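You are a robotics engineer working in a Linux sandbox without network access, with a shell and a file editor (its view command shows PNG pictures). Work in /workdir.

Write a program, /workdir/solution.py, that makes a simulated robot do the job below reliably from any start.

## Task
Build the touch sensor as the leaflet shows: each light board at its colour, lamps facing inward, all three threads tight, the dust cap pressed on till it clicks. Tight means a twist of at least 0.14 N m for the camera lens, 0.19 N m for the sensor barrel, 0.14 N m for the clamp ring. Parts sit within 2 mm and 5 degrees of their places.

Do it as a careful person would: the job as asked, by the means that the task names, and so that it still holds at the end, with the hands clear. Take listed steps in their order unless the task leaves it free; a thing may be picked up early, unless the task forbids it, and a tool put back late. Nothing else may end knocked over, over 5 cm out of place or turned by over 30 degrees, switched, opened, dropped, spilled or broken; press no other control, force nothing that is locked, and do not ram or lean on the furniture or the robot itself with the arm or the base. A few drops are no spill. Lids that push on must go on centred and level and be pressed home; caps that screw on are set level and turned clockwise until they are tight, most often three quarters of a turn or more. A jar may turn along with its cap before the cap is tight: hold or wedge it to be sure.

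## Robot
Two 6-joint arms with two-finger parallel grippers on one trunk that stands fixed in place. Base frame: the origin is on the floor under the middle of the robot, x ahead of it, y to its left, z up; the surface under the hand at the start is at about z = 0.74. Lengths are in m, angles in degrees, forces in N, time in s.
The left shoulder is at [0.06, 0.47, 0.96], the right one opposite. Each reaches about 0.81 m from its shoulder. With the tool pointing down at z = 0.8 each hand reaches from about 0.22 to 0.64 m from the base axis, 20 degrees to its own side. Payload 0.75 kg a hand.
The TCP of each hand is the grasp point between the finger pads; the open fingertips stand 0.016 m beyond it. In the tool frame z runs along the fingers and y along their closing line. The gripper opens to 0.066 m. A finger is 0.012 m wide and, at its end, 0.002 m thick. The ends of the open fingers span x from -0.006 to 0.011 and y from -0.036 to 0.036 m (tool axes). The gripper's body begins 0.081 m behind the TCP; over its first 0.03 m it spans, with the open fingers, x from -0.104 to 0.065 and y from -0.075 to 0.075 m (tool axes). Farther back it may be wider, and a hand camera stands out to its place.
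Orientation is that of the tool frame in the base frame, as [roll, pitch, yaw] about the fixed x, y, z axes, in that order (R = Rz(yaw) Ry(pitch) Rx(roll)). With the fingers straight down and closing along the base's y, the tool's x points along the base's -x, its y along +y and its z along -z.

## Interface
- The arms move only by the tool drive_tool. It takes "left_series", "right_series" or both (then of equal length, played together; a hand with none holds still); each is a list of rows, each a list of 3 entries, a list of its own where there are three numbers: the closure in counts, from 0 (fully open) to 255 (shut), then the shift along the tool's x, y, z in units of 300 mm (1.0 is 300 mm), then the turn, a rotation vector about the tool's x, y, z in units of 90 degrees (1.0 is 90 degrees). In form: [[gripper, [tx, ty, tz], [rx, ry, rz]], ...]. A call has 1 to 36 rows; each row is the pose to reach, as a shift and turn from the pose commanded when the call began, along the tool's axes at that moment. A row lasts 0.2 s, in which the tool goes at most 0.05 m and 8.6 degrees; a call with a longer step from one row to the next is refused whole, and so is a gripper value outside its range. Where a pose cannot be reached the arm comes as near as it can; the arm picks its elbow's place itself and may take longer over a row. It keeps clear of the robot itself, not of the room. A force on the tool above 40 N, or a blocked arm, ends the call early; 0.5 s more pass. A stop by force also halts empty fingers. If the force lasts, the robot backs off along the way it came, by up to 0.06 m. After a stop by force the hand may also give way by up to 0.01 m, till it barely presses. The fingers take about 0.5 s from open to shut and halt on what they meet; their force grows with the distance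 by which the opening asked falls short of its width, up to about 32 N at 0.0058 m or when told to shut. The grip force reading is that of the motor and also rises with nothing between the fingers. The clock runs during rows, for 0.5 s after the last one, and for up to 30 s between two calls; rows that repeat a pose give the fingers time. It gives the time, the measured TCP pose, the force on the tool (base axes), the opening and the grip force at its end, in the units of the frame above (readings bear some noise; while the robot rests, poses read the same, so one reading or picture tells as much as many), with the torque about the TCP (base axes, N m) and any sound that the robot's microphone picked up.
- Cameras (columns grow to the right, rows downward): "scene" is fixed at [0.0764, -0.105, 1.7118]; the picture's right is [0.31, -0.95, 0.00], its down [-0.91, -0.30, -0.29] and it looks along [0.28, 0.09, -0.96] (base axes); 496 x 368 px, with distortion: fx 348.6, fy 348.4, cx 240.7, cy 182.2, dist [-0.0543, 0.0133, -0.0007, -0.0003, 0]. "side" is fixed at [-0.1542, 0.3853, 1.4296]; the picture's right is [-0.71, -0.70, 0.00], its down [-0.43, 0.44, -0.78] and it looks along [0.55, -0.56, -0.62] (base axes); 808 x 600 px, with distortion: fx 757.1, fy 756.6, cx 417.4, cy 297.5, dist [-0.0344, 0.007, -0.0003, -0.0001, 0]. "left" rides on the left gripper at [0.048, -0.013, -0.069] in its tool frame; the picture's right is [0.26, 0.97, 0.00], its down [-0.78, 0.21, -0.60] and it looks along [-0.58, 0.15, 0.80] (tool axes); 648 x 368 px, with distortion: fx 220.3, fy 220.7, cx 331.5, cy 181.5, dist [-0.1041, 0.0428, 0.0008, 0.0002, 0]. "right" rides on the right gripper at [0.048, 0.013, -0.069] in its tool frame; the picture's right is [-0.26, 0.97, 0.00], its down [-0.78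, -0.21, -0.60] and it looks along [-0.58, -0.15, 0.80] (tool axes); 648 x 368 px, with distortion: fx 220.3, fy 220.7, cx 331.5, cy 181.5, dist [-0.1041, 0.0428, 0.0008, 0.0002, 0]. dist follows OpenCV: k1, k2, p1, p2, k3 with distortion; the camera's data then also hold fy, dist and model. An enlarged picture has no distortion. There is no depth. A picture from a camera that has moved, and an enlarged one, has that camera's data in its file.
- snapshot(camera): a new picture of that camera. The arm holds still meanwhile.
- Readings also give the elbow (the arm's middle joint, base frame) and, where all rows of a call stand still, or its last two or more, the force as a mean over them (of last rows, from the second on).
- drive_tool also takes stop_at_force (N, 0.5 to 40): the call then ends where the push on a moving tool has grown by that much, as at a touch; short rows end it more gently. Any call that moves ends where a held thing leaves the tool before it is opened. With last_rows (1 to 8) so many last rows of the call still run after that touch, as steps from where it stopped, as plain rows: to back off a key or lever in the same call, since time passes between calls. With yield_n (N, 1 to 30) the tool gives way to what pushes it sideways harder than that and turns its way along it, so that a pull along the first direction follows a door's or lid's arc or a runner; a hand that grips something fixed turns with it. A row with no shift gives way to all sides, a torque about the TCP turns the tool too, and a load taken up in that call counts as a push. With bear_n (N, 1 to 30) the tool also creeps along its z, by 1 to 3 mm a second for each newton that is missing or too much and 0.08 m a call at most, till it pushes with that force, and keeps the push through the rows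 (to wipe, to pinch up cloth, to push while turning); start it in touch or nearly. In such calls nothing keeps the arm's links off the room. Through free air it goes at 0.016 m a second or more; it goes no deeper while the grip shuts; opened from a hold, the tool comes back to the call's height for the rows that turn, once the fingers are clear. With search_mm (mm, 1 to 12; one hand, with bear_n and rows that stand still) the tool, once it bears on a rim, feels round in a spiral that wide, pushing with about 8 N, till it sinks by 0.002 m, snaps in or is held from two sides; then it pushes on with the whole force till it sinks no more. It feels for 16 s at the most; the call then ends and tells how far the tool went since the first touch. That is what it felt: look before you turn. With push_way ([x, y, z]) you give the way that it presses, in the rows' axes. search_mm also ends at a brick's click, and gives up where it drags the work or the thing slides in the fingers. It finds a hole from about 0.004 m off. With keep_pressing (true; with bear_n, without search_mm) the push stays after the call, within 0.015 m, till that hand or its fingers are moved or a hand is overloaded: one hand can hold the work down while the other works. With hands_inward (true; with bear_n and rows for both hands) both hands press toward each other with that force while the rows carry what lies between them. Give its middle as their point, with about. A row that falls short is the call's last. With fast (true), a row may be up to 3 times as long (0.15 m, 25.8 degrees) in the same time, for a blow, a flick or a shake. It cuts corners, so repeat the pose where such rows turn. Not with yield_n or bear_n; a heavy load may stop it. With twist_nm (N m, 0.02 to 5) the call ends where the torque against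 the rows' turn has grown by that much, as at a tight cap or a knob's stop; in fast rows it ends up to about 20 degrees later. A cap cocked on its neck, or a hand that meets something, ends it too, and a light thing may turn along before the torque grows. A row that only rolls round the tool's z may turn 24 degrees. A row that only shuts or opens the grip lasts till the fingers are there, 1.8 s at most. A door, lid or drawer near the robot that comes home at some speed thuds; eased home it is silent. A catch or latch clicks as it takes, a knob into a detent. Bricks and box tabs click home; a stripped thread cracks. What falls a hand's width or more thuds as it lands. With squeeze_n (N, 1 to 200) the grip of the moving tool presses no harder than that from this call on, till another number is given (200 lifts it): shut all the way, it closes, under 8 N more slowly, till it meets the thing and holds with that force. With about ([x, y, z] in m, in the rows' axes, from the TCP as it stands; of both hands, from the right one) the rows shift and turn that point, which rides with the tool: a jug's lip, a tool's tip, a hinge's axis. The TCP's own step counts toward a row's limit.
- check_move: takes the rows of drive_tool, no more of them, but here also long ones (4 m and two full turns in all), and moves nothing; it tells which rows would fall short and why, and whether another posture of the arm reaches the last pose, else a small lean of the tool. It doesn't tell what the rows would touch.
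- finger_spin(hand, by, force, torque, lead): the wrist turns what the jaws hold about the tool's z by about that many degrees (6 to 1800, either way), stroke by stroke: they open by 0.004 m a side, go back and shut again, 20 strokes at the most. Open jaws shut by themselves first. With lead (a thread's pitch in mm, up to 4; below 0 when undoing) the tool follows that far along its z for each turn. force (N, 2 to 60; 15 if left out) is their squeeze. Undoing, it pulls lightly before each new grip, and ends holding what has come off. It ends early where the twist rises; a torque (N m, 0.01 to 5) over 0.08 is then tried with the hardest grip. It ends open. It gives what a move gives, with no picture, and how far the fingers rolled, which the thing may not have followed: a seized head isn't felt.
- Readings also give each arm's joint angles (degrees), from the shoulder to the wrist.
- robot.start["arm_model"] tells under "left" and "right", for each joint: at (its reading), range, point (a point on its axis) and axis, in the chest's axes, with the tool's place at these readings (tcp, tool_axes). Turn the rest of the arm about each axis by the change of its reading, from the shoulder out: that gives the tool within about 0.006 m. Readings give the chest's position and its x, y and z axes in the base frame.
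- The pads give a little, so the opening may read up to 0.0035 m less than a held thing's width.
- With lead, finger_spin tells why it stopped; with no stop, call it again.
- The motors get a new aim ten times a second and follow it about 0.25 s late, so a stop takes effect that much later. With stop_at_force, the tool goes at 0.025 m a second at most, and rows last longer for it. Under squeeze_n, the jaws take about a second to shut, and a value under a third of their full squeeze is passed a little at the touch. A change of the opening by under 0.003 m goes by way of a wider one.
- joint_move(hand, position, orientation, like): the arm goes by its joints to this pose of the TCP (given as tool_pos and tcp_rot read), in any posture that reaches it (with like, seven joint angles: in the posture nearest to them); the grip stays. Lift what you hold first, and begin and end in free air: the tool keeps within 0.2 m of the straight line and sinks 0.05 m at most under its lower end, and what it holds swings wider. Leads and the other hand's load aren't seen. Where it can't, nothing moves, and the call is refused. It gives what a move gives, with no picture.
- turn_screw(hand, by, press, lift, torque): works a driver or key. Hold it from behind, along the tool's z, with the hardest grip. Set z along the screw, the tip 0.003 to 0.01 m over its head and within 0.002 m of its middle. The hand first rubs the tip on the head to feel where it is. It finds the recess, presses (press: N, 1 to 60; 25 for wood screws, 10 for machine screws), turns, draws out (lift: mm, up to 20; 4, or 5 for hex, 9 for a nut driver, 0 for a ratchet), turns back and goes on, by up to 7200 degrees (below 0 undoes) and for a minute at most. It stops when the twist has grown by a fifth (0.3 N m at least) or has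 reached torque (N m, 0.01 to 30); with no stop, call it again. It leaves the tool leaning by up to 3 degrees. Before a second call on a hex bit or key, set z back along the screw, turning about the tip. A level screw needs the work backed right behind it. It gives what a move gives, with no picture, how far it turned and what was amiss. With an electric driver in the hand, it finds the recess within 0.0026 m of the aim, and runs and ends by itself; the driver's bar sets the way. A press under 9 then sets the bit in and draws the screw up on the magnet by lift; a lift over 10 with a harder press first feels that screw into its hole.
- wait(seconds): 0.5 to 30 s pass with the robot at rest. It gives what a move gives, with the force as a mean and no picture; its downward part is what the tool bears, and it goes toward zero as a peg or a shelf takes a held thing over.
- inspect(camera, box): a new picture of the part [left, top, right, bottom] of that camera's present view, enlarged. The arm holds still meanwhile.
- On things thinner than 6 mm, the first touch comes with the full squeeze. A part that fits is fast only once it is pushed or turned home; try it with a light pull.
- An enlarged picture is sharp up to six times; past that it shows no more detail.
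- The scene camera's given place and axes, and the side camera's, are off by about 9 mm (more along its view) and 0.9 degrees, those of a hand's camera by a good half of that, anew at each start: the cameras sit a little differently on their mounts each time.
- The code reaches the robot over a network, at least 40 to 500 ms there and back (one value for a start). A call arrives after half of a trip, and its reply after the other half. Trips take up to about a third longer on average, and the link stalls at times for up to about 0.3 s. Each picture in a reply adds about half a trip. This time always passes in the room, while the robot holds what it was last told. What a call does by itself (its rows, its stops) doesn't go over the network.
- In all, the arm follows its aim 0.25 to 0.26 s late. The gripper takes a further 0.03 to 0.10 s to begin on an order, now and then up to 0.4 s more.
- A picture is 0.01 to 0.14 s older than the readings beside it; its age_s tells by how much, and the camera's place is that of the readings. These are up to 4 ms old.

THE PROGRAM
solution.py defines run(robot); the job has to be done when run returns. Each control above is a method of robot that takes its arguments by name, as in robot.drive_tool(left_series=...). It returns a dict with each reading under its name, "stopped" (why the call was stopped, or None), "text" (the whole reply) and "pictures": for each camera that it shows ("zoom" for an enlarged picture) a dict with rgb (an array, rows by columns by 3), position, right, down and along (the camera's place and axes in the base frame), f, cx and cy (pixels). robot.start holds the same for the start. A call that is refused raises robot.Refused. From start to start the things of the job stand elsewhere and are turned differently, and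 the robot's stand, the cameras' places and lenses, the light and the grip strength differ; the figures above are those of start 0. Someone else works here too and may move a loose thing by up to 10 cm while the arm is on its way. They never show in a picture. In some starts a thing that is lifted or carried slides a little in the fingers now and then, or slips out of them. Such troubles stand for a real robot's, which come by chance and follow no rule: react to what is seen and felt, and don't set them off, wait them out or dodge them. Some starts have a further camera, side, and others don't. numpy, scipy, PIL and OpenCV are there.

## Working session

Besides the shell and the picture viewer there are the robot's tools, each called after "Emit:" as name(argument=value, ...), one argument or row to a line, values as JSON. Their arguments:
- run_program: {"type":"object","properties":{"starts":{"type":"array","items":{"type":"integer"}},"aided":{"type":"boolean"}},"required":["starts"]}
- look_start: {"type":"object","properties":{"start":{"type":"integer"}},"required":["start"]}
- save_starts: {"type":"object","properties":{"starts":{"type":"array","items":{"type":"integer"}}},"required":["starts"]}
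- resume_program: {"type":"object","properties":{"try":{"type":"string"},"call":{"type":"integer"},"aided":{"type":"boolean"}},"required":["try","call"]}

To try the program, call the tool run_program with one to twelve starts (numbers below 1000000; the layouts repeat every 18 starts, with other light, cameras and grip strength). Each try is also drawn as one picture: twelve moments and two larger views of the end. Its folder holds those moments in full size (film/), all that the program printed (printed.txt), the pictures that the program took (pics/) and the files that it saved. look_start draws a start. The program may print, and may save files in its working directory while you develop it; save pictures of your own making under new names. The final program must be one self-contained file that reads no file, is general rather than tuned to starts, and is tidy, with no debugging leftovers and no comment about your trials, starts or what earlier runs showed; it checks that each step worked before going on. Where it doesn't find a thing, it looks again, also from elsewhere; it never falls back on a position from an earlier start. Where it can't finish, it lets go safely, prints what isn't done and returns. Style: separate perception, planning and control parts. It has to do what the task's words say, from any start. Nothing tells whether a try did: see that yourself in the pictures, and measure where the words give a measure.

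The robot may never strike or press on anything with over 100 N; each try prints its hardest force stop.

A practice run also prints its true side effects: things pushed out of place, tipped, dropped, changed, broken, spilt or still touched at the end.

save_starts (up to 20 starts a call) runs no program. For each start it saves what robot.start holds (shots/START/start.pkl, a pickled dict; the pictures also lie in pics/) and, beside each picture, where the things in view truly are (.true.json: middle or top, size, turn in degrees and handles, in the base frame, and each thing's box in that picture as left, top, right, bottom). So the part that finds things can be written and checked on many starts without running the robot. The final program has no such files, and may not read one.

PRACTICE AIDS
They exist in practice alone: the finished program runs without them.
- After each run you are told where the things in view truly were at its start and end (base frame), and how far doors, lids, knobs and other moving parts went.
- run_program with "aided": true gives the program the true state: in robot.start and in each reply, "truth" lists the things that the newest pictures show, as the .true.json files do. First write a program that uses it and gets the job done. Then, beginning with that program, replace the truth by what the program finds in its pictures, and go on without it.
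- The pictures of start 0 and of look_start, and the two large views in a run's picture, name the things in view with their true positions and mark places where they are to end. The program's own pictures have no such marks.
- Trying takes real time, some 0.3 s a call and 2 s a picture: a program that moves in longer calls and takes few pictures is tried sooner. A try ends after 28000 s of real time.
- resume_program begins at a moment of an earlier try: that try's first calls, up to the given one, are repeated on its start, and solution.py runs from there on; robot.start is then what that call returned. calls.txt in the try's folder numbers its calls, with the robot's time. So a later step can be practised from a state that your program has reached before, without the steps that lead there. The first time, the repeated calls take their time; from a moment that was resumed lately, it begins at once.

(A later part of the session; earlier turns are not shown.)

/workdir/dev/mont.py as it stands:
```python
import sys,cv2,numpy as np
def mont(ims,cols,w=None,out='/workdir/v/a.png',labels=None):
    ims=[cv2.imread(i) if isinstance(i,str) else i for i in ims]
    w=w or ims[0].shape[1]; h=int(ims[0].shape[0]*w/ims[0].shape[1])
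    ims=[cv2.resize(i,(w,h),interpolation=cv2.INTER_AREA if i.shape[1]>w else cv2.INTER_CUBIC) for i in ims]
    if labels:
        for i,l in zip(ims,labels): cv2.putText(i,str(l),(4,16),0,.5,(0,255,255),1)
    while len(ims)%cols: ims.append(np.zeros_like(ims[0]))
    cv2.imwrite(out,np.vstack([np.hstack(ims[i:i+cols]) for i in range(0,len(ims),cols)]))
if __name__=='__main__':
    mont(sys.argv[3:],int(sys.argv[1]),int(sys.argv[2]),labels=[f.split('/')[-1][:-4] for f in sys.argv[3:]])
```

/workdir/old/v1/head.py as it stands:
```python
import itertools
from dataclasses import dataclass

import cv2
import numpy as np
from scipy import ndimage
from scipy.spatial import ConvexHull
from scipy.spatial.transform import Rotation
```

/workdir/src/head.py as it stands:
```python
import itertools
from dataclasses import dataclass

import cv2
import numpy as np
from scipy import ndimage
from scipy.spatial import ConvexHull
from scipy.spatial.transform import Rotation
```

```bash
cd /workdir; cat src/c_vision.py src/c_vision2.py
```

```text
# ======================================================================
# Perception: fitting shapes to pictures
# ======================================================================
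class View:
    """A picture without distortion."""

    def __init__(self, picture):
        self.raw = picture["rgb"].astype(np.float32)
        self.rgb = cv2.GaussianBlur(self.raw, (0, 0), 0.7)
        self.focal = picture["f"]
        self.centre = np.array([picture["cx"], picture["cy"]])
        self.size = np.array(self.rgb.shape[1::-1])
        self.pose = camera_pose(picture)
        detail = self.rgb - cv2.GaussianBlur(self.rgb, (0, 0), 2.0)
        self.grain = max(0.5, 1.5 * float(np.median(np.linalg.norm(detail, axis=2))))

    def pixels(self, points):
        return self.centre + self.focal * points[..., :2] / np.maximum(points[..., 2:], 1e-3)

    def holds(self, pixels, margin=2):
        return ((pixels > margin) & (pixels < self.size - 1 - margin)).all(axis=-1)

    def normals(self, points, directions):
        """Unit normals, in the picture, of edges through the points."""
        along = self.pixels(points + directions * 1e-5) - self.pixels(points)
        along /= np.linalg.norm(along, axis=-1, keepdims=True) + 1e-12
        return np.stack([along[..., 1], -along[..., 0]], axis=-1)

    def edge_field(self, blur):
        """Per pixel, the edge's doubled angle as a vector, of length near 1 on a clear edge."""
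        smooth = cv2.GaussianBlur(self.rgb, (0, 0), 0.5 + blur / 2)
        dx, dy = (cv2.Sobel(smooth, cv2.CV_32F, *order, scale=1 / 8) for order in ((1, 0), (0, 1)))
        xx, yy, xy = (dx * dx).sum(axis=2), (dy * dy).sum(axis=2), (dx * dy).sum(axis=2)
        floor = (1.5 + self.grain) ** 2 / (1 + blur / 2) ** 2
        return np.dstack([xx - yy, 2 * xy]) / (xx + yy + floor)[..., None]

    def edge_candidates(self, pixels, normals, reach, keep=4):
        """Offsets along the normals and strengths (0 to 1) of the clearest edges within reach."""
        offsets = np.arange(-reach - 1.5, reach + 1.51, 0.5)
        along = normals[:, ::-1] * [1, -1]
        across = pixels[:, None] + offsets[None, :, None] * normals[:, None]
        profile = sum(sample(self.rgb, across + k * along[:, None], cv2.INTER_CUBIC)
                      for k in (-2, 0, 2)) / 3
        slope = np.linalg.norm(profile[:, 2:] - profile[:, :-2], axis=2)
        before, here, after = slope[:, :-2], slope[:, 1:-1], slope[:, 2:]
        clear = np.where((here >= before) & (here > after), np.maximum(here - 1.2 * self.grain, 0), 0)
        where = offsets[2:-2] + 0.25 * (before - after) / np.minimum(before - 2 * here + after, -1e-6)
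        best = np.argsort(-clear, axis=1)[:, :keep]
        clear = np.take_along_axis(clear, best, axis=1)
        where = np.where(clear > 0, np.take_along_axis(where, best, axis=1), 0)
        share = np.sqrt(clear / (clear[:, :1] + 1e-6))
        return where, share * clear / (clear + 1.5 + self.grain)


def camera_pose(picture):
    axes = np.c_[picture["right"], picture["down"], picture["along"]]
    return frame(picture["position"], Rotation.from_matrix(axes).as_matrix())


def sample(image, pixels, how=cv2.INTER_LINEAR):
    """The image's values at a two-dimensional array of pixels."""
    return cv2.remap(image, np.ascontiguousarray(pixels, np.float32), None, how)


@dataclass
class Fit(Estimate):
    """A shape's pose in a camera's frame; support is the share of its edges that were found."""
    support: float
    count: int


def refine(view, shape, guess, covariance, blockers=(), reaches=(6, 3, 2), start=None):
    """Pull the shape's edges onto those of the picture, held back by the guess's covariance."""
    pose = guess if start is None else start
    belief = information = np.linalg.inv(covariance)
    for reach in reaches:
        edges = shape.seen_edges(pose, blockers)
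        points = apply(pose, edges[:, :3])
        inside = view.holds(view.pixels(points), reach + 3)
        if inside.sum() < 12:
            return Fit(guess, covariance, 0.0, 0)
        points, edges = points[inside], edges[inside]
        normals = view.normals(points, edges[:, 3:] @ pose[:3, :3].T)
        where, strength = view.edge_candidates(view.pixels(points), normals, reach)
        push = np.c_[normals, -(normals * points[:, :2]).sum(axis=1) / points[:, 2]]
        push *= view.focal / points[:, 2:]
        jacobian = np.c_[push, np.cross(points - pose[:3, 3], push)]
        strayed, step = difference(pose, guess), np.zeros(6)
        for width in np.geomspace(reach * 0.6, max(0.6, reach * 0.25), 6):
            miss = where - (jacobian @ step)[:, None]
            weight = strength * np.exp(-0.5 * (miss / width) ** 2)
            total = weight.sum(axis=1)
            target = (weight * where).sum(axis=1) / (total + 1e-9)
            trust = total / (total + 0.2) / max(1.0, width) ** 2
            information = belief + jacobian.T @ (jacobian * trust[:, None])
            step = np.linalg.solve(information, jacobian.T @ (trust * target) - belief @ strayed)
        pose = nudged(pose, step)
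    found = (np.minimum(2 * strength, 1) * np.exp(-0.5 * (miss / 0.7) ** 2)).max(axis=1)
    return Fit(pose, np.linalg.inv(information), float(found.mean()), len(found))


def best_shifts(view, shape, pose, shifts, field, blockers=()):
    """How well the shape's edges agree with the picture's for each shift of the pose."""
    edges = shape.seen_edges(pose, blockers)
    edges = edges[::max(1, len(edges) // 120)]
    if len(edges) < 8:
        return np.zeros(len(shifts))
    points = apply(pose, edges[:, :3])
    nx, ny = view.normals(points, edges[:, 3:] @ pose[:3, :3].T).T
    doubled = np.c_[nx * nx - ny * ny, 2 * nx * ny]
    scores = [(sample(field, view.pixels(points[None] + some[:, None])) * doubled).sum(axis=2).mean(axis=1)
              for some in np.array_split(shifts, 1 + len(shifts) // 4000)]
    return np.concatenate(scores)


def search(view, shape, guess, covariance, blockers=(), turns=(np.zeros(3),), tries=4):
    """Fits of the shape, best first, from a search over the shifts that the covariance allows."""
    ray = unit(guess[:3, 3])
    pixel = guess[2, 3] / view.focal
    sideways = unit(np.cross(ray, [0, 1, 0]))
    axes = np.c_[sideways, np.cross(ray, sideways), ray]
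    local = axes.T @ covariance[:3, :3] @ axes
    extent = 2.5 * np.sqrt(np.diag(local)[:2])
    stride = max(1.5 * pixel, extent.max() / 30)
    grid = np.stack(np.meshgrid(*(np.arange(-int(e / stride), int(e / stride) + 1) * stride
                                  for e in extent)), axis=-1).reshape(-1, 2)
    flat = np.linalg.inv(local[:2, :2])
    grid = grid[((grid @ flat) * grid).sum(axis=1) < 2.6 ** 2]
    slope = flat @ local[:2, 2]
    depth = np.sqrt(max(local[2, 2] - slope @ local[:2, 2], 0))
    levels = min(3, int(2 * depth / (0.03 * guess[2, 3])))
    shifts = np.vstack([np.c_[grid, grid @ slope + d]
                        for d in np.arange(-levels, levels + 1) * 2 * depth / max(levels, 1)]) @ axes.T
    field = view.edge_field(stride / pixel)
    starts = []
    for turn in turns:
        pose = nudged(guess, np.r_[0, 0, 0, turn])
        scores = best_shifts(view, shape, pose, shifts, field, blockers)
        for _ in range(tries):
            best = int(scores.argmax())
            starts.append((scores[best], shifted(pose, shifts[best])))
            scores[np.linalg.norm(shifts - shifts[best], axis=1) < 4 * stride] = -2
    starts.sort(key=lambda start: -start[0])
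    reach = int(np.clip(2 * stride / pixel, 5, 10))
    fits = [refine(view, shape, guess, covariance, blockers, (reach, reach, 4, 3, 2), pose)
            for _, pose in starts[:tries]]
    return sorted(fits, key=lambda fit: -fit.support * min(1.0, fit.count / 40))


def enlarged(robot, camera, centre=None, radius=None):
    """A picture that just holds a ball, given in the camera's frame, or else the whole view."""
    lens = robot.start["pictures"][camera]
    size = np.array(lens["rgb"].shape[1::-1], float)
    middle, half = size / 2, size / 2
    if centre is not None:
        flat = centre[:2] / max(centre[2], 1e-3)
        square = min(flat @ flat, 2.5)
        bend = 1 + lens["dist"][0] * square + lens["dist"][1] * square ** 2 if "dist" in lens else 1
        height = lens["f"] * radius / max(centre[2], radius) * np.sqrt(1 + square)
        half = size * np.clip(height / size[1], 1 / 12, 1 / 2)
        middle = np.clip(np.array([lens["cx"], lens["cy"]]) + lens["f"] * bend * flat, half, size - half)
    box = np.r_[np.floor(middle - half), np.ceil(middle + half)].clip(0, np.tile(size, 2))
    return View(robot.inspect(camera=camera, box=box.astype(int).tolist())["pictures"]["zoom"])
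# ======================================================================
# Perception: the whole table, from the scene camera
# ======================================================================
TABLE_HEIGHT = 0.74
NEAR_CORNER, FAR_CORNER = np.array([0.22, -0.46]), np.array([0.82, 0.5])


def table_tiles(robot, camera):
    """Enlarged pictures of a fixed camera that together show the table."""
    to_camera = inverse(camera_pose(robot.start["pictures"][camera]))
    spots = itertools.product((0.35, 0.62), (-0.34, -0.11, 0.12, 0.35), (TABLE_HEIGHT,))
    return [enlarged(robot, camera, apply(to_camera, spot), 0.19) for spot in spots]


def seen_from_above(tiles):
    """One picture, straight down at a millimetre a pixel, from views that share their place."""
    eye = tiles[0].pose[:3, 3]
    xs, ys = (np.arange(far, near, -MM) for near, far in zip(NEAR_CORNER, FAR_CORNER))
    ground = np.stack(np.meshgrid(xs, ys, [TABLE_HEIGHT], indexing="ij"), axis=-1)[:, :, 0]
    total, weights = np.zeros(ground.shape), np.full(ground.shape[:2], 1e-6)
    for tile in tiles:
        pixels = tile.pixels(apply(inverse(tile.pose), ground))
        weight = np.clip(np.minimum(pixels, tile.size - 1 - pixels).min(axis=-1) - 2, 0, 60)
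        total += weight[..., None] * sample(tile.raw, pixels, cv2.INTER_CUBIC)
        weights += weight
    cy, cx = (FAR_CORNER - eye[:2]) / MM
    return View({"rgb": total / weights[..., None], "position": eye, "right": (0, -1, 0), "down": (-1, 0, 0),
                 "along": -UP, "f": (eye[2] - TABLE_HEIGHT) / MM, "cx": cx, "cy": cy})


@dataclass
class Face:
    """The top of a thing: a rounded rectangle, perhaps with a hole (mm), and its tint with its leeway."""
    half: tuple
    radius: float
    hole: float
    height: float
    tint: tuple
    leeway: tuple

    def outside(self, yaw, pitch):
        """A square of pixels, with each one's distance in mm from the face's rim and from its middle."""
        steps = np.arange(0, norm(self.half) + self.radius + 16, pitch)
        steps = np.r_[steps[:0:-1], -steps] * MM
        points = np.stack(np.meshgrid(steps, steps, [0], indexing="ij"), axis=-1)[:, :, 0]
        rim = Block(yawed(yaw), np.array(self.half) * MM, self.radius * MM, 1.0).distance(points)
        return rim / MM, np.linalg.norm(points, axis=-1) / MM


FACES = {
    BASE: Face((45, 48), 0, 31, 7.5, (0.43, 0.11, 0.11), (0.2, 0.08, 0.08)),
    RACK: Face((18, 65), 0, 0, 15.6, (-0.26, 0.35, -0.17), (0.25, 0.1, 0.12)),
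    MODULE: Face((0, 0), 9, 0, 14, (-0.95, 0.12, 0.15), (0.4, 0.2, 0.2)),
    LENS: Face((0, 0), 7.5, 0, 9, (-1.1, 0.03, 0.25), (0.5, 0.25, 0.3)),
    DIFFUSER: Face((0, 0), 12.5, 9, 12, (0.42, 0.12, 0.07), (0.25, 0.08, 0.08)),
    BARREL: Face((0, 0), 27.5, 22, 39, (0.12, 0.09, 0.1), (0.4, 0.07, 0.07)),
    WINDOW: Face((0, 0), 20, 0, 12, (0.06, -0.015, 0.07), (0.3, 0.08, 0.03)),
    DOME: Face((0, 0), 19, 0, 9, (0.1, 0.4, 0.1), (0.25, 0.12, 0.1)),
    CLAMP: Face((0, 0), 28, 20, 18, (0.08, 0.27, -0.65), (0.4, 0.15, 0.3)),
    CAP: Face((0, 0), 20, 0, 17, (-0.02, 0.27, -0.9), (0.25, 0.15, 0.3)),
}
BOARD_TINTS = {"red": (0.8, 0.0), "green": (-0.4, -0.3), "blue": (-0.3, 0.6)}
RACK_SLOTS = [frame(np.array([0, y, 6.5]) * MM) for y in (-48, 0, 48)]


class Overview:
    """The table from above; poses are in the robot's frame.

    A tint is brightness, redness and blueness as logarithms, measured against the table's colour.
    """

    PITCH = 2

    def __init__(self, tiles):
        self.view = seen_from_above(tiles)
        self.to_camera = inverse(self.view.pose)
        rgb = np.maximum(self.view.rgb, 0) + 4
        middle = rgb[170:520, 200:800].reshape(-1, 3)
        red, green, blue = np.log(rgb / np.median(middle[middle.min(axis=1) > 20], axis=0)).transpose(2, 0, 1)
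        self.tints = np.dstack([(red + green + blue) / 3, red - green, blue - green])
        self.bare = self.likeness((-0.1, 0, 0), (0.35, 0.06, 0.05))
        self.edges = self.view.edge_field(2)[::self.PITCH, ::self.PITCH]

    def likeness(self, tint, leeway):
        coarse = cv2.GaussianBlur(self.tints, (0, 0), 0.8)[::self.PITCH, ::self.PITCH]
        return np.exp(-0.5 * (((coarse - tint) / leeway) ** 2).sum(axis=2))

    def under(self, row, column, height=0.0):
        """The point of the table beneath what a coarse pixel shows at that height."""
        eye, seen = self.view.pose[:3, 3], FAR_CORNER - np.array([row, column]) * self.PITCH * MM
        return np.r_[seen + (eye[:2] - seen) * height / (eye[2] - TABLE_HEIGHT), TABLE_HEIGHT]

    def tint_at(self, points):
        return sample(self.tints, self.view.pixels(apply(self.to_camera, points))[None])[0]

    def patches(self, face, count):
        """The patches that best match a face and have bare table around them: score and position."""
        like, scores = self.likeness(face.tint, face.leeway), []
        for yaw in np.arange(0, 180, 10) * DEG if any(face.half) else (0,):
            rim, middle = face.outside(yaw, self.PITCH)
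            on, around = (rim <= 0) & (middle >= face.hole), (rim > 5) & (rim < 14)
            within = middle < face.hole - 3 if 0 < face.hole < face.radius else np.zeros_like(on)
            kernel = on / on.sum() - around / around.sum() - 0.5 * within / max(within.sum(), 1)
            score = cv2.filter2D(like, -1, kernel) + 0.6 * cv2.filter2D(self.bare, -1, around / around.sum())
            down, across = np.gradient(rim / self.PITCH)
            border = np.abs(rim - 2) < 1.5
            for i, doubled in enumerate((across ** 2 - down ** 2, 2 * across * down)):
                score += 0.4 * cv2.filter2D(self.edges[..., i].copy(), -1, doubled * border / border.sum())
            scores.append(score)
        scores = np.max(scores, axis=0)
        for _ in range(count):
            row, column = np.unravel_index(scores.argmax(), scores.shape)
            yield scores[row, column], self.under(row, column, face.height * MM)
            cv2.circle(scores, (int(column), int(row)), int((min(face.half) + face.radius + 8) / self.PITCH), -1, -1)

    def candidates(self, shape, sides):
        """Where a thing may stand: score (about 2 where it is sure) and pose, the best first."""
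        turns = [UP * yaw for yaw in np.arange(0, 360 / sides, 6) * DEG] if sides else [np.zeros(3)]
        covariance = spread(np.array([4, 4, 1]) * MM, np.array([0.3, 0.3, 500]) * DEG)
        found = []
        for score, position in self.patches(FACES[shape], 4):
            guess = Estimate(frame(position), covariance).within(self.to_camera)
            fit = search(self.view, shape, guess.pose, guess.covariance, turns=turns, tries=3)[0]
            pose = self.view.pose @ fit.pose
            found.append((score + fit.support, yawed(heading(pose[:3, 0]), np.r_[pose[:2, 3], TABLE_HEIGHT])))
        return sorted(found, key=lambda candidate: -candidate[0])

    def base_facing(self, pose):
        """The base's pose, turned so that the coloured marks lie at their slots."""
        def misfit(turned):
            marks = apply(turned, [(level(yaw) * 34.5 + UP * 8) * MM for yaw in SLOT_YAWS.values()])
            return norm(self.tint_at(marks)[:, 1:] - [BOARD_TINTS[colour] for colour in SLOT_YAWS])
        return min((pose @ yawed(quarter * 90 * DEG) for quarter in range(4)), key=misfit)

    def rack_facing(self, pose):
        """The rack's pose, turned so that its dark screws lie behind the boards."""
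        screws = np.array([(11.9, -24, 16.7), (11.9, 24, 16.7)]) * MM
        return min((pose, pose @ yawed(np.pi)), key=lambda turned: self.tint_at(apply(turned, screws))[:, 1].sum())

    def boards(self, rack, colours):
        """The slot of the rack in which the board of each colour stands."""
        points = np.array(list(itertools.product((-1.5, 0, 1.5), (-6, -2, 2, 6), (14, 19, 29)))) * MM
        misfits = []
        for slot in RACK_SLOTS:
            tints = self.tint_at(apply(rack @ slot, points))[:, 1:]
            misfits.append([np.percentile(np.linalg.norm(tints - BOARD_TINTS[c], axis=1), 25) for c in colours])
        order = min(itertools.permutations(range(3), len(colours)),
                    key=lambda slots: sum(misfits[slot][i] for i, slot in enumerate(slots)))
        print("  boards", order, np.round(misfits, 2).tolist())  #D
        return {colour: rack @ RACK_SLOTS[slot] for colour, slot in zip(colours, order)}

    def clutter(self, known):
        """Heights, on the coarse pixels, of what else stands on the table: as high as it is wide."""
        free = cv2.morphologyEx((self.bare > 0.3).astype(np.uint8), cv2.MORPH_OPEN, np.ones((3, 3)))
        _, labels, sizes, _ = cv2.connectedComponentsWithStats(free)
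        free = (labels == 1 + sizes[1:, cv2.CC_STAT_AREA].argmax()).astype(np.uint8)
        table = cv2.fillConvexPoly(np.zeros_like(free), cv2.convexHull(cv2.findNonZero(free)), 1)
        table_and_beyond = np.maximum.accumulate(table[::-1])[::-1]
        for thing in known:
            pixels = self.view.pixels(apply(self.to_camera, thing.corners(4 * MM))) / self.PITCH
            cv2.fillConvexPoly(free, cv2.convexHull(pixels.round().astype(np.int32)), 1)
        taken = (1 - free) * table_and_beyond
        depth = cv2.distanceTransform(taken, cv2.DIST_L2, cv2.DIST_MASK_PRECISE) * self.PITCH * MM
        size = cv2.dilate(depth, cv2.getStructuringElement(cv2.MORPH_ELLIPSE, (21, 21)))
        return np.minimum(4 * depth, 2 * size) * (size > 5 * MM)


class Relief:
    """An obstacle made of heights over the coarse pixels of an overview."""

    CELL = 2 * Overview.PITCH * MM

    def __init__(self, heights, to_robot):
        self.to_robot = to_robot
        levels = np.arange(0, 0.36, self.CELL)
        free = levels >= np.minimum(heights[::2, ::2, None], 0.27)
        self.field = ndimage.distance_transform_edt(free, sampling=self.CELL).astype(np.float32)

    def distance(self, points):
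        x, y, z = np.moveaxis(apply(self.to_robot, points), -1, 0)
        cells = np.array([FAR_CORNER[0] - x, FAR_CORNER[1] - y, z - TABLE_HEIGHT]) / self.CELL
        return ndimage.map_coordinates(self.field, cells.reshape(3, -1), order=1, mode="nearest").reshape(np.shape(x))
```

```bash
cd /workdir; cat src/b_shapes.py src/b_shapes2.py; cat dev/build.py dev/trace.py dev/spy.py dev/fits.py
```

```text
# ======================================================================
# Perception: shapes (all sizes in mm; a shape's origin is the middle of its foot)
# ======================================================================
def line(a, b, count):
    """Edge samples (point, direction) along a segment."""
    a, b = np.array(a, float), np.array(b, float)
    along = (np.arange(count)[:, None] + 1) / (count + 1)
    return np.c_[(a + (b - a) * along) * MM, np.tile(unit(b - a), (count, 1))]


def circle(radius, z, count, centre=(0, 0)):
    a = np.arange(count) * 2 * np.pi / count
    points = np.c_[centre[0] + radius * np.cos(a), centre[1] + radius * np.sin(a), z + 0 * a]
    return np.c_[points * MM, -np.sin(a), np.cos(a), 0 * a]


def outline(corners, counts):
    ends = zip(corners, corners[1:] + corners[:1])
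    return np.vstack([line(a, b, counts[i % len(counts)]) for i, (a, b) in enumerate(ends)])


def rectangle(x, deep, wide, z, counts, yaw=0.0):
    """A level rectangle with its middle x out from the axis, toward the yaw."""
    corners = [(x + i * deep / 2, j * wide / 2, z) for i, j in ((-1, -1), (1, -1), (1, 1), (-1, 1))]
    edges, turn = outline(corners, counts), rotation(UP * yaw).T
    return np.c_[edges[:, :3] @ turn, edges[:, 3:] @ turn]


def wall(radius, low, high, count):
    """Profile samples (radius, z, outward normal) of a cylinder, for its outline."""
    return np.array([(radius * MM, z * MM, 1, 0) for z in np.linspace(low, high, count)])


def rounding(radius, low, inward, rise, count):
    """Profile samples of a quarter ellipse that leads in from a wall's top."""
    a = np.linspace(5, 85, count) * DEG
    normals = np.c_[np.cos(a) / inward, np.sin(a) / rise]
    normals /= np.linalg.norm(normals, axis=1, keepdims=True)
    return np.c_[(radius - inward * (1 - np.cos(a))) * MM, (low + rise * np.sin(a)) * MM, normals]


def uprights(deep, wide, low, high, count):
    corners = itertools.product((-deep / 2, deep / 2), (-wide / 2, wide / 2))
    return np.vstack([line((x, y, low), (x, y, high), count) for x, y in corners])


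def prism(radius, low, high, centre=(0, 0), sides=24):
    """A convex solid as rows (normal, distance) of its faces."""
    a = np.arange(sides) * 2 * np.pi / sides
    normals = np.r_[np.c_[np.cos(a), np.sin(a), 0 * a], [UP, -UP]]
    reach = radius * np.cos(np.pi / sides) + normals[:sides, :2] @ np.array(centre)
    return np.c_[normals, np.r_[reach, high, -low] * MM]


def block(low, high):
    return np.c_[np.r_[np.eye(3), -np.eye(3)], np.r_[high, -np.array(low)] * MM]


def hull(points):
    faces = ConvexHull(points).equations * [1, 1, 1, -1]
    return np.unique(faces.round(7), axis=0)


def tube(inner, outer, low, high, sides=12):
    """Convex solids that together fill a ring."""
    a = np.arange(sides + 1) * 2 * np.pi / sides
    radii = inner / np.cos(np.pi / sides), outer
    return [hull([(level(b) * r + UP * z) * MM for r in radii for b in a[i:i + 2] for z in (low, high)])
            for i in range(sides)]


def placed(solids, pose):
    """The solids, given in the pose's frame, in the outer frame."""
    moved = []
    for faces in solids:
        normals = faces[:, :3] @ pose[:3, :3].T
        moved.append(np.c_[normals, faces[:, 3] + normals @ pose[:3, 3]])
    return moved


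def hidden(points, solids, margin=-0.2 * MM):
    """Which points (camera frame) lie behind or in one of the solids, grown by the margin."""
    covered = np.zeros(len(points), bool)
    for faces in solids:
        rate = points @ faces[:, :3].T
        room = faces[:, 3] + margin
        with np.errstate(divide="ignore", invalid="ignore"):
            crossing = room / rate
        enters = np.where(rate < 0, crossing, 0).max(axis=1)
        leaves = np.where(rate > 0, crossing, 1).min(axis=1)
        covered |= np.maximum(enters, 0) < np.minimum(leaves, 1)
    return covered


class Shape:
    """What a rigid thing shows: edges, solids and the outlines of round walls."""

    def __init__(self, edges, solids, profile=()):
        self.edges = np.vstack(edges)
        self.solids = solids
        self.profile = np.vstack(profile) if len(profile) else np.zeros((0, 4))

    def seen_edges(self, pose, blockers=()):
        """Edge samples that the camera can see, in the shape's frame; pose is in the camera's."""
        eye = inverse(pose)[:3, 3]
        r, z, out, up = self.profile.T
        cosine = (out * r + up * (z - eye[2])) / np.maximum(out * norm(eye[:2]), 1e-9)
        samples = [self.edges]
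        for side in (-1, 1):
            a = heading(eye) + side * np.arccos(np.clip(cosine, -1, 1))
            points = np.c_[r * np.cos(a), r * np.sin(a), z]
            normals = np.c_[out * np.cos(a), out * np.sin(a), up]
            along = np.cross(normals, points - eye)
            along /= np.linalg.norm(along, axis=1, keepdims=True) + 1e-12
            samples.append(np.c_[points, along][np.abs(cosine) < 1])
        samples = np.vstack(samples)
        points = apply(pose, samples[:, :3])
        covered = hidden(points, placed(self.solids, pose)) | hidden(points, blockers, 0.4 * MM)
        return samples[~covered & (points[:, 2] > 0.015)]


SLOT_RADIUS = 17.5
SLOT_YAWS = {"red": 0.0, "green": 120 * DEG, "blue": -120 * DEG}
BOSS_TOP = 25.7


def base_shape():
    edges = [rectangle(0, 95.5, 102.8, 7.5, (16, 16)), rectangle(-41, 9, 62, 8, (3, 12)),
             circle(28.1, 15.9, 30), circle(24.35, BOSS_TOP, 48), rectangle(0, 19.2, 19.2, BOSS_TOP, (7, 7))]
    solids = [prism(24.35, 0, BOSS_TOP), prism(28.1, 0, 15.9)]
    for yaw in SLOT_YAWS.values():
        edges += [rectangle(34.55, 9.15, 16.2, 8, (6, 9), yaw),
                  rectangle(SLOT_RADIUS, 3.9, 17.1, BOSS_TOP, (2, 7), yaw),
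                  rectangle(21.3, 3.75, 12.2, BOSS_TOP + 0.15, (2, 5), yaw)]
    for screw in itertools.product((-40, 40), (-44, 44)):
        edges.append(circle(3.87, 10.9, 10, screw))
        solids.append(prism(3.87, 0, 10.9, screw, 8))
    return Shape(edges, solids)


def rack_shape():
    edges = [rectangle(0, 39.7, 135.2, z, (8, 24)) for z in (0, 15.65)]
    edges += [circle(2.7, 16.7, 8, (11.9, y)) for y in (-24, 24)]
    return Shape(edges, [block((-19.8, -67.5, 0), (19.8, 67.5, 15.6))])


def module_shape():
    edges = [rectangle(0, 17.8, 17.8, 17.84, (8, 8)), uprights(17.7, 17.7, 6.5, 17, 6),
             circle(3.7, 22.1, 12), rectangle(0, 3.72, 3.72, 22.3, (3, 3))]
    edges += [rectangle(0, 17.88, 17.88, z, (6, 6)) for z in (1.46, 4.02, 5.71)]
    return Shape(edges, [block((-8.75, -8.75, 0), (8.75, 8.75, 17.7)), prism(4.5, 0, 20.8), prism(3.6, 0, 21.9)])


def board_shape():
    edges = [rectangle(0, 3.06, 15.93, z, (3, 10)) for z in (0, 29)] + [uprights(3.06, 15.93, 0, 29, 14)]
    solids = [block((-1.45, -7.9, 0), (1.45, 7.9, 28.9))]
    for y in (-4.95, 0, 4.95):
        a, b = y - 1.68, y + 1.68
        edges += [outline([(-2.69, a, 21.07), (-2.69, b, 21.07), (-2.69, b, 24.95), (-2.69, a, 24.95)], (2,)),
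                  line((-1.53, a, 24.95), (-1.53, b, 24.95), 2)]
        solids.append(block((-2.6, a + 0.1, 21.17), (0, b - 0.1, 24.85)))
    return Shape(edges, solids)


BASE, RACK, MODULE, BOARD = base_shape(), rack_shape(), module_shape(), board_shape()
LENS = Shape([circle(7.46, 11.77, 36), circle(5.03, 12.03, 24), circle(8.0, 0, 24)],
             [prism(7.7, 0.3, 9), prism(7.3, 0.3, 11.6)], [wall(8.26, 2, 8, 7)])
DIFFUSER = Shape([circle(12.68, 12.04, 40), circle(8.72, 11.22, 30), circle(9.53, 12.04, 20),
                  circle(12.99, 0.48, 30), circle(8.73, 0.8, 20)],
                 tube(9.6, 12.6, 0.2, 11.8) + tube(8.8, 10, 1, 11), [wall(12.99, 1.5, 10.5, 6)])
BARREL = Shape([circle(25.61, 42, 48), circle(24.16, 42, 36), circle(23.36, 41.16, 40), circle(20.51, 35.53, 36),
                circle(28.11, 36.05, 36), circle(28.42, 0.5, 40)],
               tube(25, 28.2, 0.5, 35.5) + tube(23.6, 25.5, 30, 41) + tube(20.6, 25, 33, 35.4), [wall(28.42, 3, 30, 12)])
WINDOW = Shape([circle(22.96, 11.18, 48), circle(22.15, 11.98, 32), circle(22.96, 0.75, 32), circle(22.2, 0, 32)],
               [], [wall(22.96, 2, 10, 4)])
DOME = Shape([circle(22.51, 2.97, 48), circle(22.6, 0.3, 36), circle(18.03, 2.97, 24)],
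             [prism(22.2, 0.3, 2.9), prism(17.7, 0, 9.7), prism(14.9, 0, 15)],
             [wall(18.03, 4, 9.7, 3), rounding(18.03, 9.67, 11.81, 8.47, 22)])
CLAMP = Shape([circle(28.92, 17.97, 56), circle(18.57, 16.69, 36), circle(19.79, 17.97, 30), circle(29.1, 0.1, 40)],
              tube(26.5, 28.7, 0.3, 17.8) + tube(18.8, 27, 8, 16.6), [wall(29.58, 2, 14, 7)])
CAP = Shape([circle(21.63, 17.17, 56), circle(21.7, 0.3, 40)], [prism(21.3, 0.3, 17.1)], [wall(21.76, 2, 14, 7)])


def finger_corners(width, side, back):
    """The corners of a finger's cross-section, that far behind its tip, in the hand's frame."""
    inner = width / MM / 2 - 0.07 + 0.101 * back
    outer = inner + 1.79 + 0.344 * back
    wide, narrow = 4.95 + 0.365 * back, 4.95 + 0.192 * back
    return [(x, side * y, -back) for x, y in ((-wide, inner), (wide, inner), (narrow, outer), (-narrow, outer))]


def finger_shape(width):
    edges, solids = [], []
    for side in (1, -1):
        tip, root = finger_corners(width, side, 0), finger_corners(width, side, 40)
        edges += [line(tip[0], tip[1], 6), line(tip[1], tip[2], 2), line(tip[0], root[0], 25), line(tip[2], root[2], 25)]
        solids.append(hull(np.array(tip + finger_corners(width, side, 55)) * MM))
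    return Shape(edges, solids)
import sys,glob
src=[open('/workdir/src/head.py').read()]+[open(f).read() for f in sorted(glob.glob('/workdir/src/?_*.py'))]
out=''
for s in src: out+=('\n\n' if s.startswith('# ==') else '')+s
if sys.argv[1:]==['final']: out=''.join(l for l in out.splitlines(True) if not l.rstrip().endswith('#D'))
else:
    for n in ['trace','spy']+sys.argv[1:]: out+='\n\n'+open(f'/workdir/dev/{n}.py').read()
open('/workdir/solution.py','w').write(out); compile(out,'s','exec'); print(len(out.splitlines()),'lines')
def f1(a): return np.array2string(np.asarray(a,float),precision=1,separator=' ',suppress_small=True)
def dm(d): return f1(np.asarray(d)[:3]/MM)+f1(np.asarray(d)[3:]/DEG)
def describe(T,p):
    s='%s%.0f c%.1f'%(T.side[0],np.arcsin(-T.grip[2,0])/DEG,T.cost)
    if p.sides==1:
        az=heading(T.grip[:3,1])-np.pi/2; lean=np.arcsin(-T.grip[2,0])
        s+=' az%.0f lo%.0f ah%.0f dr%.0f'%(wrapped(az)/DEG,T.grip[2,3]/MM-5*abs(np.sin(lean)),T.grip[:3,3]@level(az)/MM,T.drop/MM)
    return s
def trace(eye,what,fit,guess,shape,blockers):
    h=eye.hand; C=h.model.mount() if 'held' in what or 'fingers' in what else h.model.camera(h.angles)
    note('fit',what=what,pose=fit.pose,guess=guess,shape=[k for k,v in globals().items() if v is shape][:1],width=h.width,bl=[b.astype(np.float32) for b in blockers],n=h.robot.n,support=fit.support)
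    print('   see#%d %s %.2f %d'%(h.robot.n,what,fit.support,fit.count),dm(difference(C@fit.pose,C@guess)))
import pickle,time,traceback,sys,types
np.set_printoptions(precision=2,suppress=True,linewidth=200)
LOG=[]
_out=open('out.txt','w'); _print=print
def print(*a,**k):
    _print(*a,**k,file=_out,flush=True)
    if str(a[0]).startswith(('Trying','Giving','Not done','The touch','While')): _print(*a)
def note(tag,**k): LOG.append(dict(tag=tag,**k))
SPY=[]
def _spy(): return SPY[0]
def _named(n):
    if isinstance(n,int): return PARTS[n]
    return globals()[n]
class Pick(pickle.Pickler):
    def reducer_override(s,o):
        if isinstance(o,Part): return _named,(PARTS.index(o),)
        if isinstance(o,Relief): return _relief,((o.field/o.CELL*2).clip(0,255).astype(np.uint8),o.to_robot)
        return NotImplemented
def _relief(f,T):
    r=Relief.__new__(Relief); r.field=f.astype(np.float32)*Relief.CELL/2; r.to_robot=T; return r
def keep(job):
    import gzip
    r=job.robot; k=14-len(job.steps)+1
    with gzip.open('keep_%d.pkl'%r.n,'wb',1) as f: Pick(f).dump((r.n,r.start,r.truth,job))
    print('KEEP',job.steps[0][0].__name__,job.steps[0][1].name,'call',r.n)
    pickle.dump(LOG,open('log.pkl','wb'))
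def restore(robot,path):
    import gzip
    n,start,truth,job=pickle.load(gzip.open(path,'rb')); robot.n=n; robot.start=start; robot.truth=truth; LOG[0]['r']=start; return job
class Spy:
    def __reduce__(s): return (_spy,())
    def __init__(s,robot): s.robot=robot; s.start=robot.start; s.Refused=robot.Refused; s.n=0; s.t=0; s.truth={t['name']:t for t in robot.start.get('truth',[])}
    def __getattr__(s,name):
        f=getattr(s.robot,name)
        def call(**k):
            r=f(**k); s.n+=1; s.t=r.get('t',s.t)
            for t in r.get('truth',[]): s.truth[t['name']]=t
            z=r.get('pictures',{}).get('zoom')
            if z: z=dict(z,rgb=cv2.imencode('.jpg',z['rgb'],[1,95])[1])
            note('call',name=name,args=k,n=s.n,r={a:b for a,b in r.items() if a not in('pictures','truth')},zoom=z)
            return r
        return call
def said(h): return [l[:150] for l in h.reading['text'].split('\n') if not l.startswith(('left','right','t:','chest','truth'))] or ''
def truth(arm,part):
    t=arm.hand.robot.truth.get(part.name)
    return 'TRUTH %s z %s yaw %s tilt %s'%(f1(np.array(t['centre'][:2])/MM),f1((np.array(t['foot_top_z'])-.74)/MM),t['yaw'],t.get('tilt')) if t else ''
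real_run=run
def run(robot):
    s=Spy(robot); SPY.append(s); _m=sys.modules[__name__]=types.ModuleType(__name__); _m.__dict__.update(globals()); note('start',r=robot.start); t=time.time()
    try: globals().get('go',real_run)(s)
    except Exception: print(traceback.format_exc()); _print(traceback.format_exc()[-600:])
    finally: pickle.dump(LOG,open('log.pkl','wb')); _print('real %.0f s, cpu %.0f s, sim %.0f s, %d calls'%(time.time()-t,time.process_time(),s.t,s.n))
# fits.py RUN cols width calls... : draw the fits made on these pictures
import sys; sys.path.insert(0,'/workdir/dev')
from load import *
load(globals(),'over')
def loadlog(r):
    L=pickle.load(open(f'/workdir/runs/{r}/log.pkl','rb')); Z={e['n']:e['zoom'] for e in L if e['tag']=='call' and e.get('zoom')}
    return L,Z
def viewof(z): return View(dict(z,rgb=cv2.imdecode(z['rgb'],1)))
if __name__=='__main__':
    cols,w=int(sys.argv[1]),int(sys.argv[2]); ims=[]
    for a in sys.argv[3:]:
        if '_' in a: L,Z=loadlog(a); continue
        raw=a.endswith('r'); n=int(a.rstrip('r')); v=viewof(Z[n])
        items=[] if raw else [(globals()[e['shape'][0]] if e['shape'] else finger_shape(e['width']),e['pose'],e['bl'],(0,0,255)) for e in L if e['tag']=='fit' and e['n']==n]
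        im=draw(v,items,1); m=(im.shape[1]-int(im.shape[0]*1.2))//2; im=im[:,m:im.shape[1]-m]; im=cv2.resize(im,(w,int(w/1.2)),interpolation=cv2.INTER_AREA); cv2.putText(im,a,(4,14),0,.5,(0,255,255),1); ims.append(im)
    while len(ims)%cols: ims.append(ims[0]*0)
    cv2.imwrite('/workdir/v/a.png',np.vstack([np.hstack(ims[i:i+cols]) for i in range(0,len(ims),cols)]))
```

```bash
cd /workdir; grep -n -E "STOPPED|KEEP|Trying|travel" runs/031_start8/out.txt | cut -c1-150 | head -90
```

```text
10:  travel#11 left [-0.3 -0.1 -0.8][0.1 0.2 0.2] [46.  28.4 85.8  0.4 56.  -1.5]
22:  travel#31 left [0.  0.7 2.3][ 0.3 -0.5 -0. ] [-29.3 -16.2 114.8   3.1  79.6  -5.9]
23:  travel#32 right [-1.   0.9  0.6][ 0.2 -0.1 -0.1] [46.5 28.8 84.9  0.3 56.2 -1.5]
35:KEEP place camera module call 51
37:  travel#52 right [-1.1 -1.1  0.7][-0.2 -0.1 -0.3] [-29.5 -12.4 111.2   3.1  80.9 -12.5]
38:  travel#54 left [ 0.2 -0.6 -0.4][0.1 0.1 0.3] [ 71.3  48.8  74.4 -47.4  43.7  92.3]
43:  travel#62 left [ 0.8  1.5 -2.8][0.5 0.1 0.3] [ 36.8  53.4  61.5  45.6  45.6 -74.5]
51:KEEP place camera lens call 73
53:  travel#74 left [-1.   1.4  0.3][ 0.1 -0.3 -0.1] [-29.6 -16.  115.    3.2  79.4  -6.4]
54:  travel#75 right [-1.4  0.7 -1.7][0.1 0.3 0. ] [ 39.1  49.5  70.2 -21.   78.9 128.9]
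59:  travel#85 right [-1.3 -0.9 -2.3][-0.3  0.3  0.3] [ 43.1  49.1  63.8  16.9  39.3 -28. ]
67:KEEP tighten camera lens call 98
69:  travel#99 right [-0.5 -0.8 -1.3][-0.2 -0.2 -0.2] [ 35.2  57.5  51.4  45.6  58.3 -86.1]
94:   STOPPED stopped in row 12 (right hand): the held thing left the tool; the commanded pose is now the measured one
96:Trying again: the fingers have lost the camera lens.
98:  travel#182 right [ 0.  -0.4 -1.4][-0.3  0.1 -0. ] [ 35.1  58.1  50.3  45.4  59.1 -85.6]
125:   STOPPED stopped in row 8 (right hand): the held thing left the tool; the commanded pose is now the measured one
127:Trying again: the fingers have lost the camera lens.
129:  travel#269 right [-1.2  1.2 -0.6][-0.   0.3 -0. ] [ 35.2  58.1  50.3  45.7  59.1 -85.6]
156:   STOPPED stopped in row 12 (right hand): the held thing left the tool; the commanded pose is now the measured one
158:Trying again: the fingers have lost the camera lens.
160:  travel#357 right [-0.4  0.7 -2.4][-0.2  0.2  0.1] [ 35.2  58.4  49.9  45.5  59.2 -85.7]
187:   STOPPED stopped in row 12 (right hand): the held thing left the tool; the commanded pose is now the measured one
189:Trying again: the fingers have lost the camera lens.
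191:  travel#445 right [-1.2  0.4 -1.7][-0.  -0.1  0.1] [ 35.2  57.8  50.9  45.7  58.6 -86.2]
235:KEEP place diffuser ring call 578
237:  travel#579 right [-1.8  0.4 -2.2][-0.1  0.3  0.1] [ 33.9  57.7  60.6  46.4  25.7 -61.8]
242:  travel#588 right [-2.9  1.1 -4.7][0.1 0.5 0.1] [ 55.5  49.2  69.5 -48.8  39.1  78. ]
252:  travel#608 right [-0.   1.9  0.8][ 0.3 -0.3 -0.1] [ 53.7  45.6  66.7 -19.8  51.8  56.1]
255:  travel#611 right [-0.1 -0.8 -2.9][-0.4  0.2  0.1] [ 35.8  51.7  55.7  25.8  58.  -63.3]
259:Trying again: the diffuser ring is 4.2 mm and 12.1 degrees off its seat.
261:  travel#616 right [ 0.4 -0.5  1.2][ 0.2 -0.1  0. ] [-29.7 -12.1 110.9   3.6  81.2 -13. ]
262:  travel#617 left [-5.2  1.1 -2.2][-0.   0.3 -0.2] [ 49.5  49.2  62.8 -13.1  40.7  42.5]
265:  travel#622 left [-3.9  0.5 -2.3][-0.   0.3 -0.1] [ 55.3  48.9  68.  -40.5  40.4  75.3]
273:KEEP place red light board call 633
275:  travel#634 left [-1.5 -0.3 -0.4][-0.4  0.1 -0.1] [ 60.8  31.9 105.2 -59.6  37.9 112.4]
280:  travel#642 left [-2.   0.6 -2.4][ 0.1  0.2 -0.1] [ 54.7  54.1  53.1 -37.3  53.2  75.3]
297:KEEP place green light board call 662
299:  travel#664 left [-2.2  1.  -2.1][-0.3  0.2 -0.4] [  31.9   40.6   81.2   16.3   78.3 -150.6]
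304:  travel#672 left [-2.1  0.5 -2.3][ 0.2  0.3 -0.5] [ 43.7  44.2  67.8  12.4  42.5 -19.9]
318:KEEP place blue light board call 691
320:  travel#692 left [-2.4  1.1 -3.9][ 0.2  0.2 -0.1] [ 51.   47.3  69.2 -12.8  82.6 -31.9]
325:  travel#699 left [-3.7  1.9 -3.6][0.5 0.3 0. ] [  51.6   48.3   59.5  -10.3   48.2 -149.1]
336:Trying again: the blue light board is 1.6 mm and 4.6 degrees off its seat.
338:  travel#718 left [2.  2.1 2.7][-0.1 -0.   0. ] [-29.2 -15.4 113.7   3.   80.2  -5.8]
339:  travel#719 right [-2.7 -0.2 -3.4][-0.3  0.2  0.4] [ 43.5  49.5  59.6  11.2  51.5 -24.2]
342:  travel#724 right [ 0.5 -0.3 -0.1][-0.2  0.   0.1] [ 43.   44.7  66.1  13.   45.5 -25.2]
353:KEEP place sensor barrel call 737
355:  travel#738 right [-2.5  0.5 -2.1][0.1 0.4 0. ] [ 50.3  47.6  67.4 -17.   86.7 135.6]
360:  travel#746 right [-4.  -2.1 -4.6][-0.5  0.6  0.2] [ 43.6  47.   64.2  15.1  40.  -26.4]
369:KEEP tighten sensor barrel call 760
371:  travel#761 right [-0.2 -1.3 -3.6][-0.2  0.2 -0.2] [ 35.   57.   50.8  45.2  59.5 -85.1]
411:KEEP place clear window call 868
413:  travel#869 right [-5.7  1.5 -2.9][0.2 0.3 0. ] [ 64.8  51.1  66.8 -28.6  47.2  68.4]
418:   STOPPED stopped in row 13 (right hand): the held thing left the tool; the commanded pose is now the measured one
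419:  travel#876 right [-20.    8.2  -0.6][-0.9  1.4 -3.4] [49.6 46.5 64.  -5.5 41.6 15.6]
420:Trying again: the clear window is not in the fingers.
421:  travel#883 right [ 0.  -0.7  1.6][-0.3 -0.1 -0.1] [-29.4 -12.3 111.    3.1  81.1 -12.6]
428:  travel#892 right [-0.4  2.2 -1.4][-0.  -0.1  0. ] [ 50.9  51.   66.8  37.6  52.8 -86.7]
433:  travel#899 right [-0.4  0.4 -3.4][-0.1  0.3 -0.2] [47.1 46.9 64.1 -2.4 39.7  8. ]
441:KEEP place gel dome call 910
443:  travel#912 right [ 1.1  2.3 -0.5][0.2 0.1 0.1] [ 42.6  39.6  88.3  -9.8  78.9 154. ]
448:  travel#922 right [-3.2  1.8 -2. ][-0.2  0.1 -0.1] [47.3 46.6 63.7 -1.8 40.7  7.8]
456:KEEP place clamp ring call 933
458:  travel#934 right [ 0.7 -0.1  1.5][-0.2 -0.1  0.3] [-29.3 -12.2 111.    3.3  81.  -12.9]
459:  travel#935 left [ 0.2 -1.3 -0.5][-0.1 -0.   0.1] [ 42.7  49.3  69.4 -26.9  40.1  61.9]
464:  travel#943 left [-1.7  2.4 -3.9][0.3 0.4 0. ] [ 49.4  45.5  62.5 -11.3  43.6  29.6]
473:KEEP tighten clamp ring call 956
475:  travel#957 left [-1.8 -0.3 -0.7][-0.2  0.2 -0.2] [ 55.7  55.6  48.7 -31.8  60.4  76. ]
507:KEEP place dust cap call 1053
509:  travel#1054 left [2.6 3.8 3.4][ 0.3 -0.1 -0.1] [-29.2 -15.3 113.5   2.7  80.1  -5.8]
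510:  travel#1055 right [-0.6  2.1 -0.7][0.4 0.3 0.2] [ 43.   48.5  70.5 -30.4  59.2  92.9]
515:  travel#1063 right [-2.4  0.8 -3.4][-0.3  0.1  0.2] [47.1 44.7 63.1 -1.8 42.3  7.2]
523:KEEP press dust cap call 1074
525:  travel#1075 right [-0.5  0.1  2.2][-0.1 -0.1  0.2] [-29.5 -12.4 111.1   3.4  81.2 -13. ]
526:  travel#1076 left [-0.   1.4 -1.7][0.1 0.2 0.1] [45.7 43.8 63.8  5.  41.2 -2.6]
529:   STOPPED stopped in row 5 (left hand): the force on the tool passed its limit at 40 N (the readings are from after the stop); the commanded pose
534:Trying again: the dust cap has not clicked.
536:  travel#1092 left [ 1.1 -0.5 -2.6][ 0.4  0.2 -0.2] [45.8 44.6 62.8  4.9 41.7 -2.9]
541:   STOPPED stopped in row 4 (left hand): the force on the tool passed its limit at 40 N (the readings are from after the stop); the commanded pose
546:Trying again: the dust cap has not clicked.
548:  travel#1113 left [ 1.1  1.1 -4.2][0.3 0.2 0.1] [45.7 44.3 63.6  4.8 41.  -2.7]
552:   STOPPED stopped in row 3 (left hand): the force on the tool passed its limit at 40 N (the readings are from after the stop); the commanded pose
557:Trying again: the dust cap has not clicked.
559:  travel#1132 left [ 2.6  0.2 -2.6][ 0.4  0.  -0.1] [45.7 44.5 62.9  4.7 41.5 -2.9]
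563:   STOPPED stopped in row 3 (left hand): the force on the tool passed its limit at 40 N (the readings are from after the stop); the commanded pose
568:Trying again: the dust cap has not clicked.
570:  travel#1152 left [ 2.1  0.6 -1. ][0.4 0.2 0.2] [45.7 44.3 62.9  4.7 41.8 -2.5]
574:   STOPPED stopped in row 5 (left hand): the force on the tool passed its limit at 40 N (the readings are from after the stop); the commanded pose
579:Trying again: the dust cap has not clicked.
```

```bash
cd /workdir; cat dev/load.py; python3 dev/fits.py 4 400 031_start9 351 351r 371 371r; grep -n -E "INSPECT" runs/031_start9/out.txt | cut -c1-170
```

```text
import glob,pickle,sys,time
from mont import mont
def load(G,*names):
    fs=['/workdir/src/head.py']+sorted(glob.glob('/workdir/src/?_*.py'))+[f'/workdir/dev/{n}.py' for n in names if len(n)>2]
    for f in fs: exec(compile(open(f).read(),f,'exec'),G)
    G['np'].set_printoptions(precision=2,suppress=True,linewidth=200)
50:  INSPECT camera module [-1.  -0.4  1. ][-0.3  0.5 -0.4] TRUTH [448. 100.] z [18. 40.] yaw 179.0 tilt 0
65:  INSPECT camera lens [ 0.5  0.3 -0.2][-0.1  0.6  0. ] TRUTH [448. 100.] z [39. 51.] yaw -145.0 tilt 0
84:  INSPECT camera lens [ 0.  -0.8  1.2][-3.  -1.8 -0.1] TRUTH [448. 100.] z [36. 48.] yaw -113.0 tilt 0
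100:  INSPECT diffuser ring [-0.1  0.7  0.4][-0.1 -0.  -0. ] TRUTH [449. 100.] z [36. 48.] yaw 6.0 tilt 0
119:  INSPECT red light board [-0.2 -0.3  0.7][ 0.1 -1.   0.1] TRUTH [465. 100.] z [18. 47.] yaw -90.0 tilt 0
137:  INSPECT green light board [0.  0.4 0.9][-0.2 -2.3 -0. ] TRUTH [439. 114.] z [18. 47.] yaw 30.0 tilt 2
155:  INSPECT blue light board [-0.3  0.4  0.9][ 0.   0.1 -0.2] TRUTH [440.  85.] z [18. 47.] yaw 150.0 tilt 0
171:  INSPECT sensor barrel [-0.3 -0.2 -0. ][-0.1  0.   0. ] TRUTH [448. 100.] z [19. 61.] yaw -74.0 tilt 0
191:  INSPECT sensor barrel [-0.4 -0.4  0.7][-0.1  0.   0. ] TRUTH [448. 100.] z [16. 58.] yaw -44.0 tilt 0
206:  INSPECT clear window [2.4 2.2 0.9][-0.2 -0.1 -0. ] TRUTH [448. 100.] z [52. 64.] yaw -148.0 tilt 0
219:  INSPECT clear window [-0.8  0.1 -0.4][ 0.7  4.7 -0. ] TRUTH [448. 100.] z [52. 64.] yaw -105.0 tilt 0
234:  INSPECT gel dome [-0.3  0.7  0.8][ 0.1  0.1 -0. ] TRUTH [449. 100.] z [64. 83.] yaw -8.0 tilt 0
250:  INSPECT clamp ring [0.  0.3 0.4][ 0.2  0.2 -0. ] TRUTH [448. 100.] z [55. 73.] yaw 157.0 tilt 0
270:  INSPECT clamp ring [0.  0.1 0.4][-0.1 -0.1  0. ] TRUTH [448. 100.] z [52. 70.] yaw -173.0 tilt 0
286:  INSPECT dust cap [0.2 0.1 0.3][-0.2 -0.4 -0. ] TRUTH [448. 100.] z [72. 89.] yaw -36.0 tilt 0
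297:  INSPECT dust cap [ 0.  -0.   0.6][-0.3  0.1  0. ] TRUTH [448. 100.] z [71. 88.] yaw -36.0 tilt 0
308:  INSPECT dust cap [0.1 0.1 0.5][-0.3  0.   0. ] TRUTH [448. 100.] z [71. 88.] yaw -36.0 tilt 0
319:  INSPECT dust cap [-0.1 -0.1  0.4][-0.3  0.   0. ] TRUTH [448. 100.] z [71. 88.] yaw -36.0 tilt 0
330:  INSPECT dust cap [0.1 0.  0.6][-0.3 -0.   0. ] TRUTH [448. 100.] z [71. 88.] yaw -36.0 tilt 0
340:  INSPECT dust cap [0.2 0.1 0.4][-0.3  0.1  0. ] TRUTH [448. 100.] z [71. 88.] yaw -36.0 tilt 0
350:  INSPECT dust cap [0.3 0.  0.4][-0.3 -0.  -0. ] TRUTH [448. 100.] z [71. 88.] yaw -36.0 tilt 0
```

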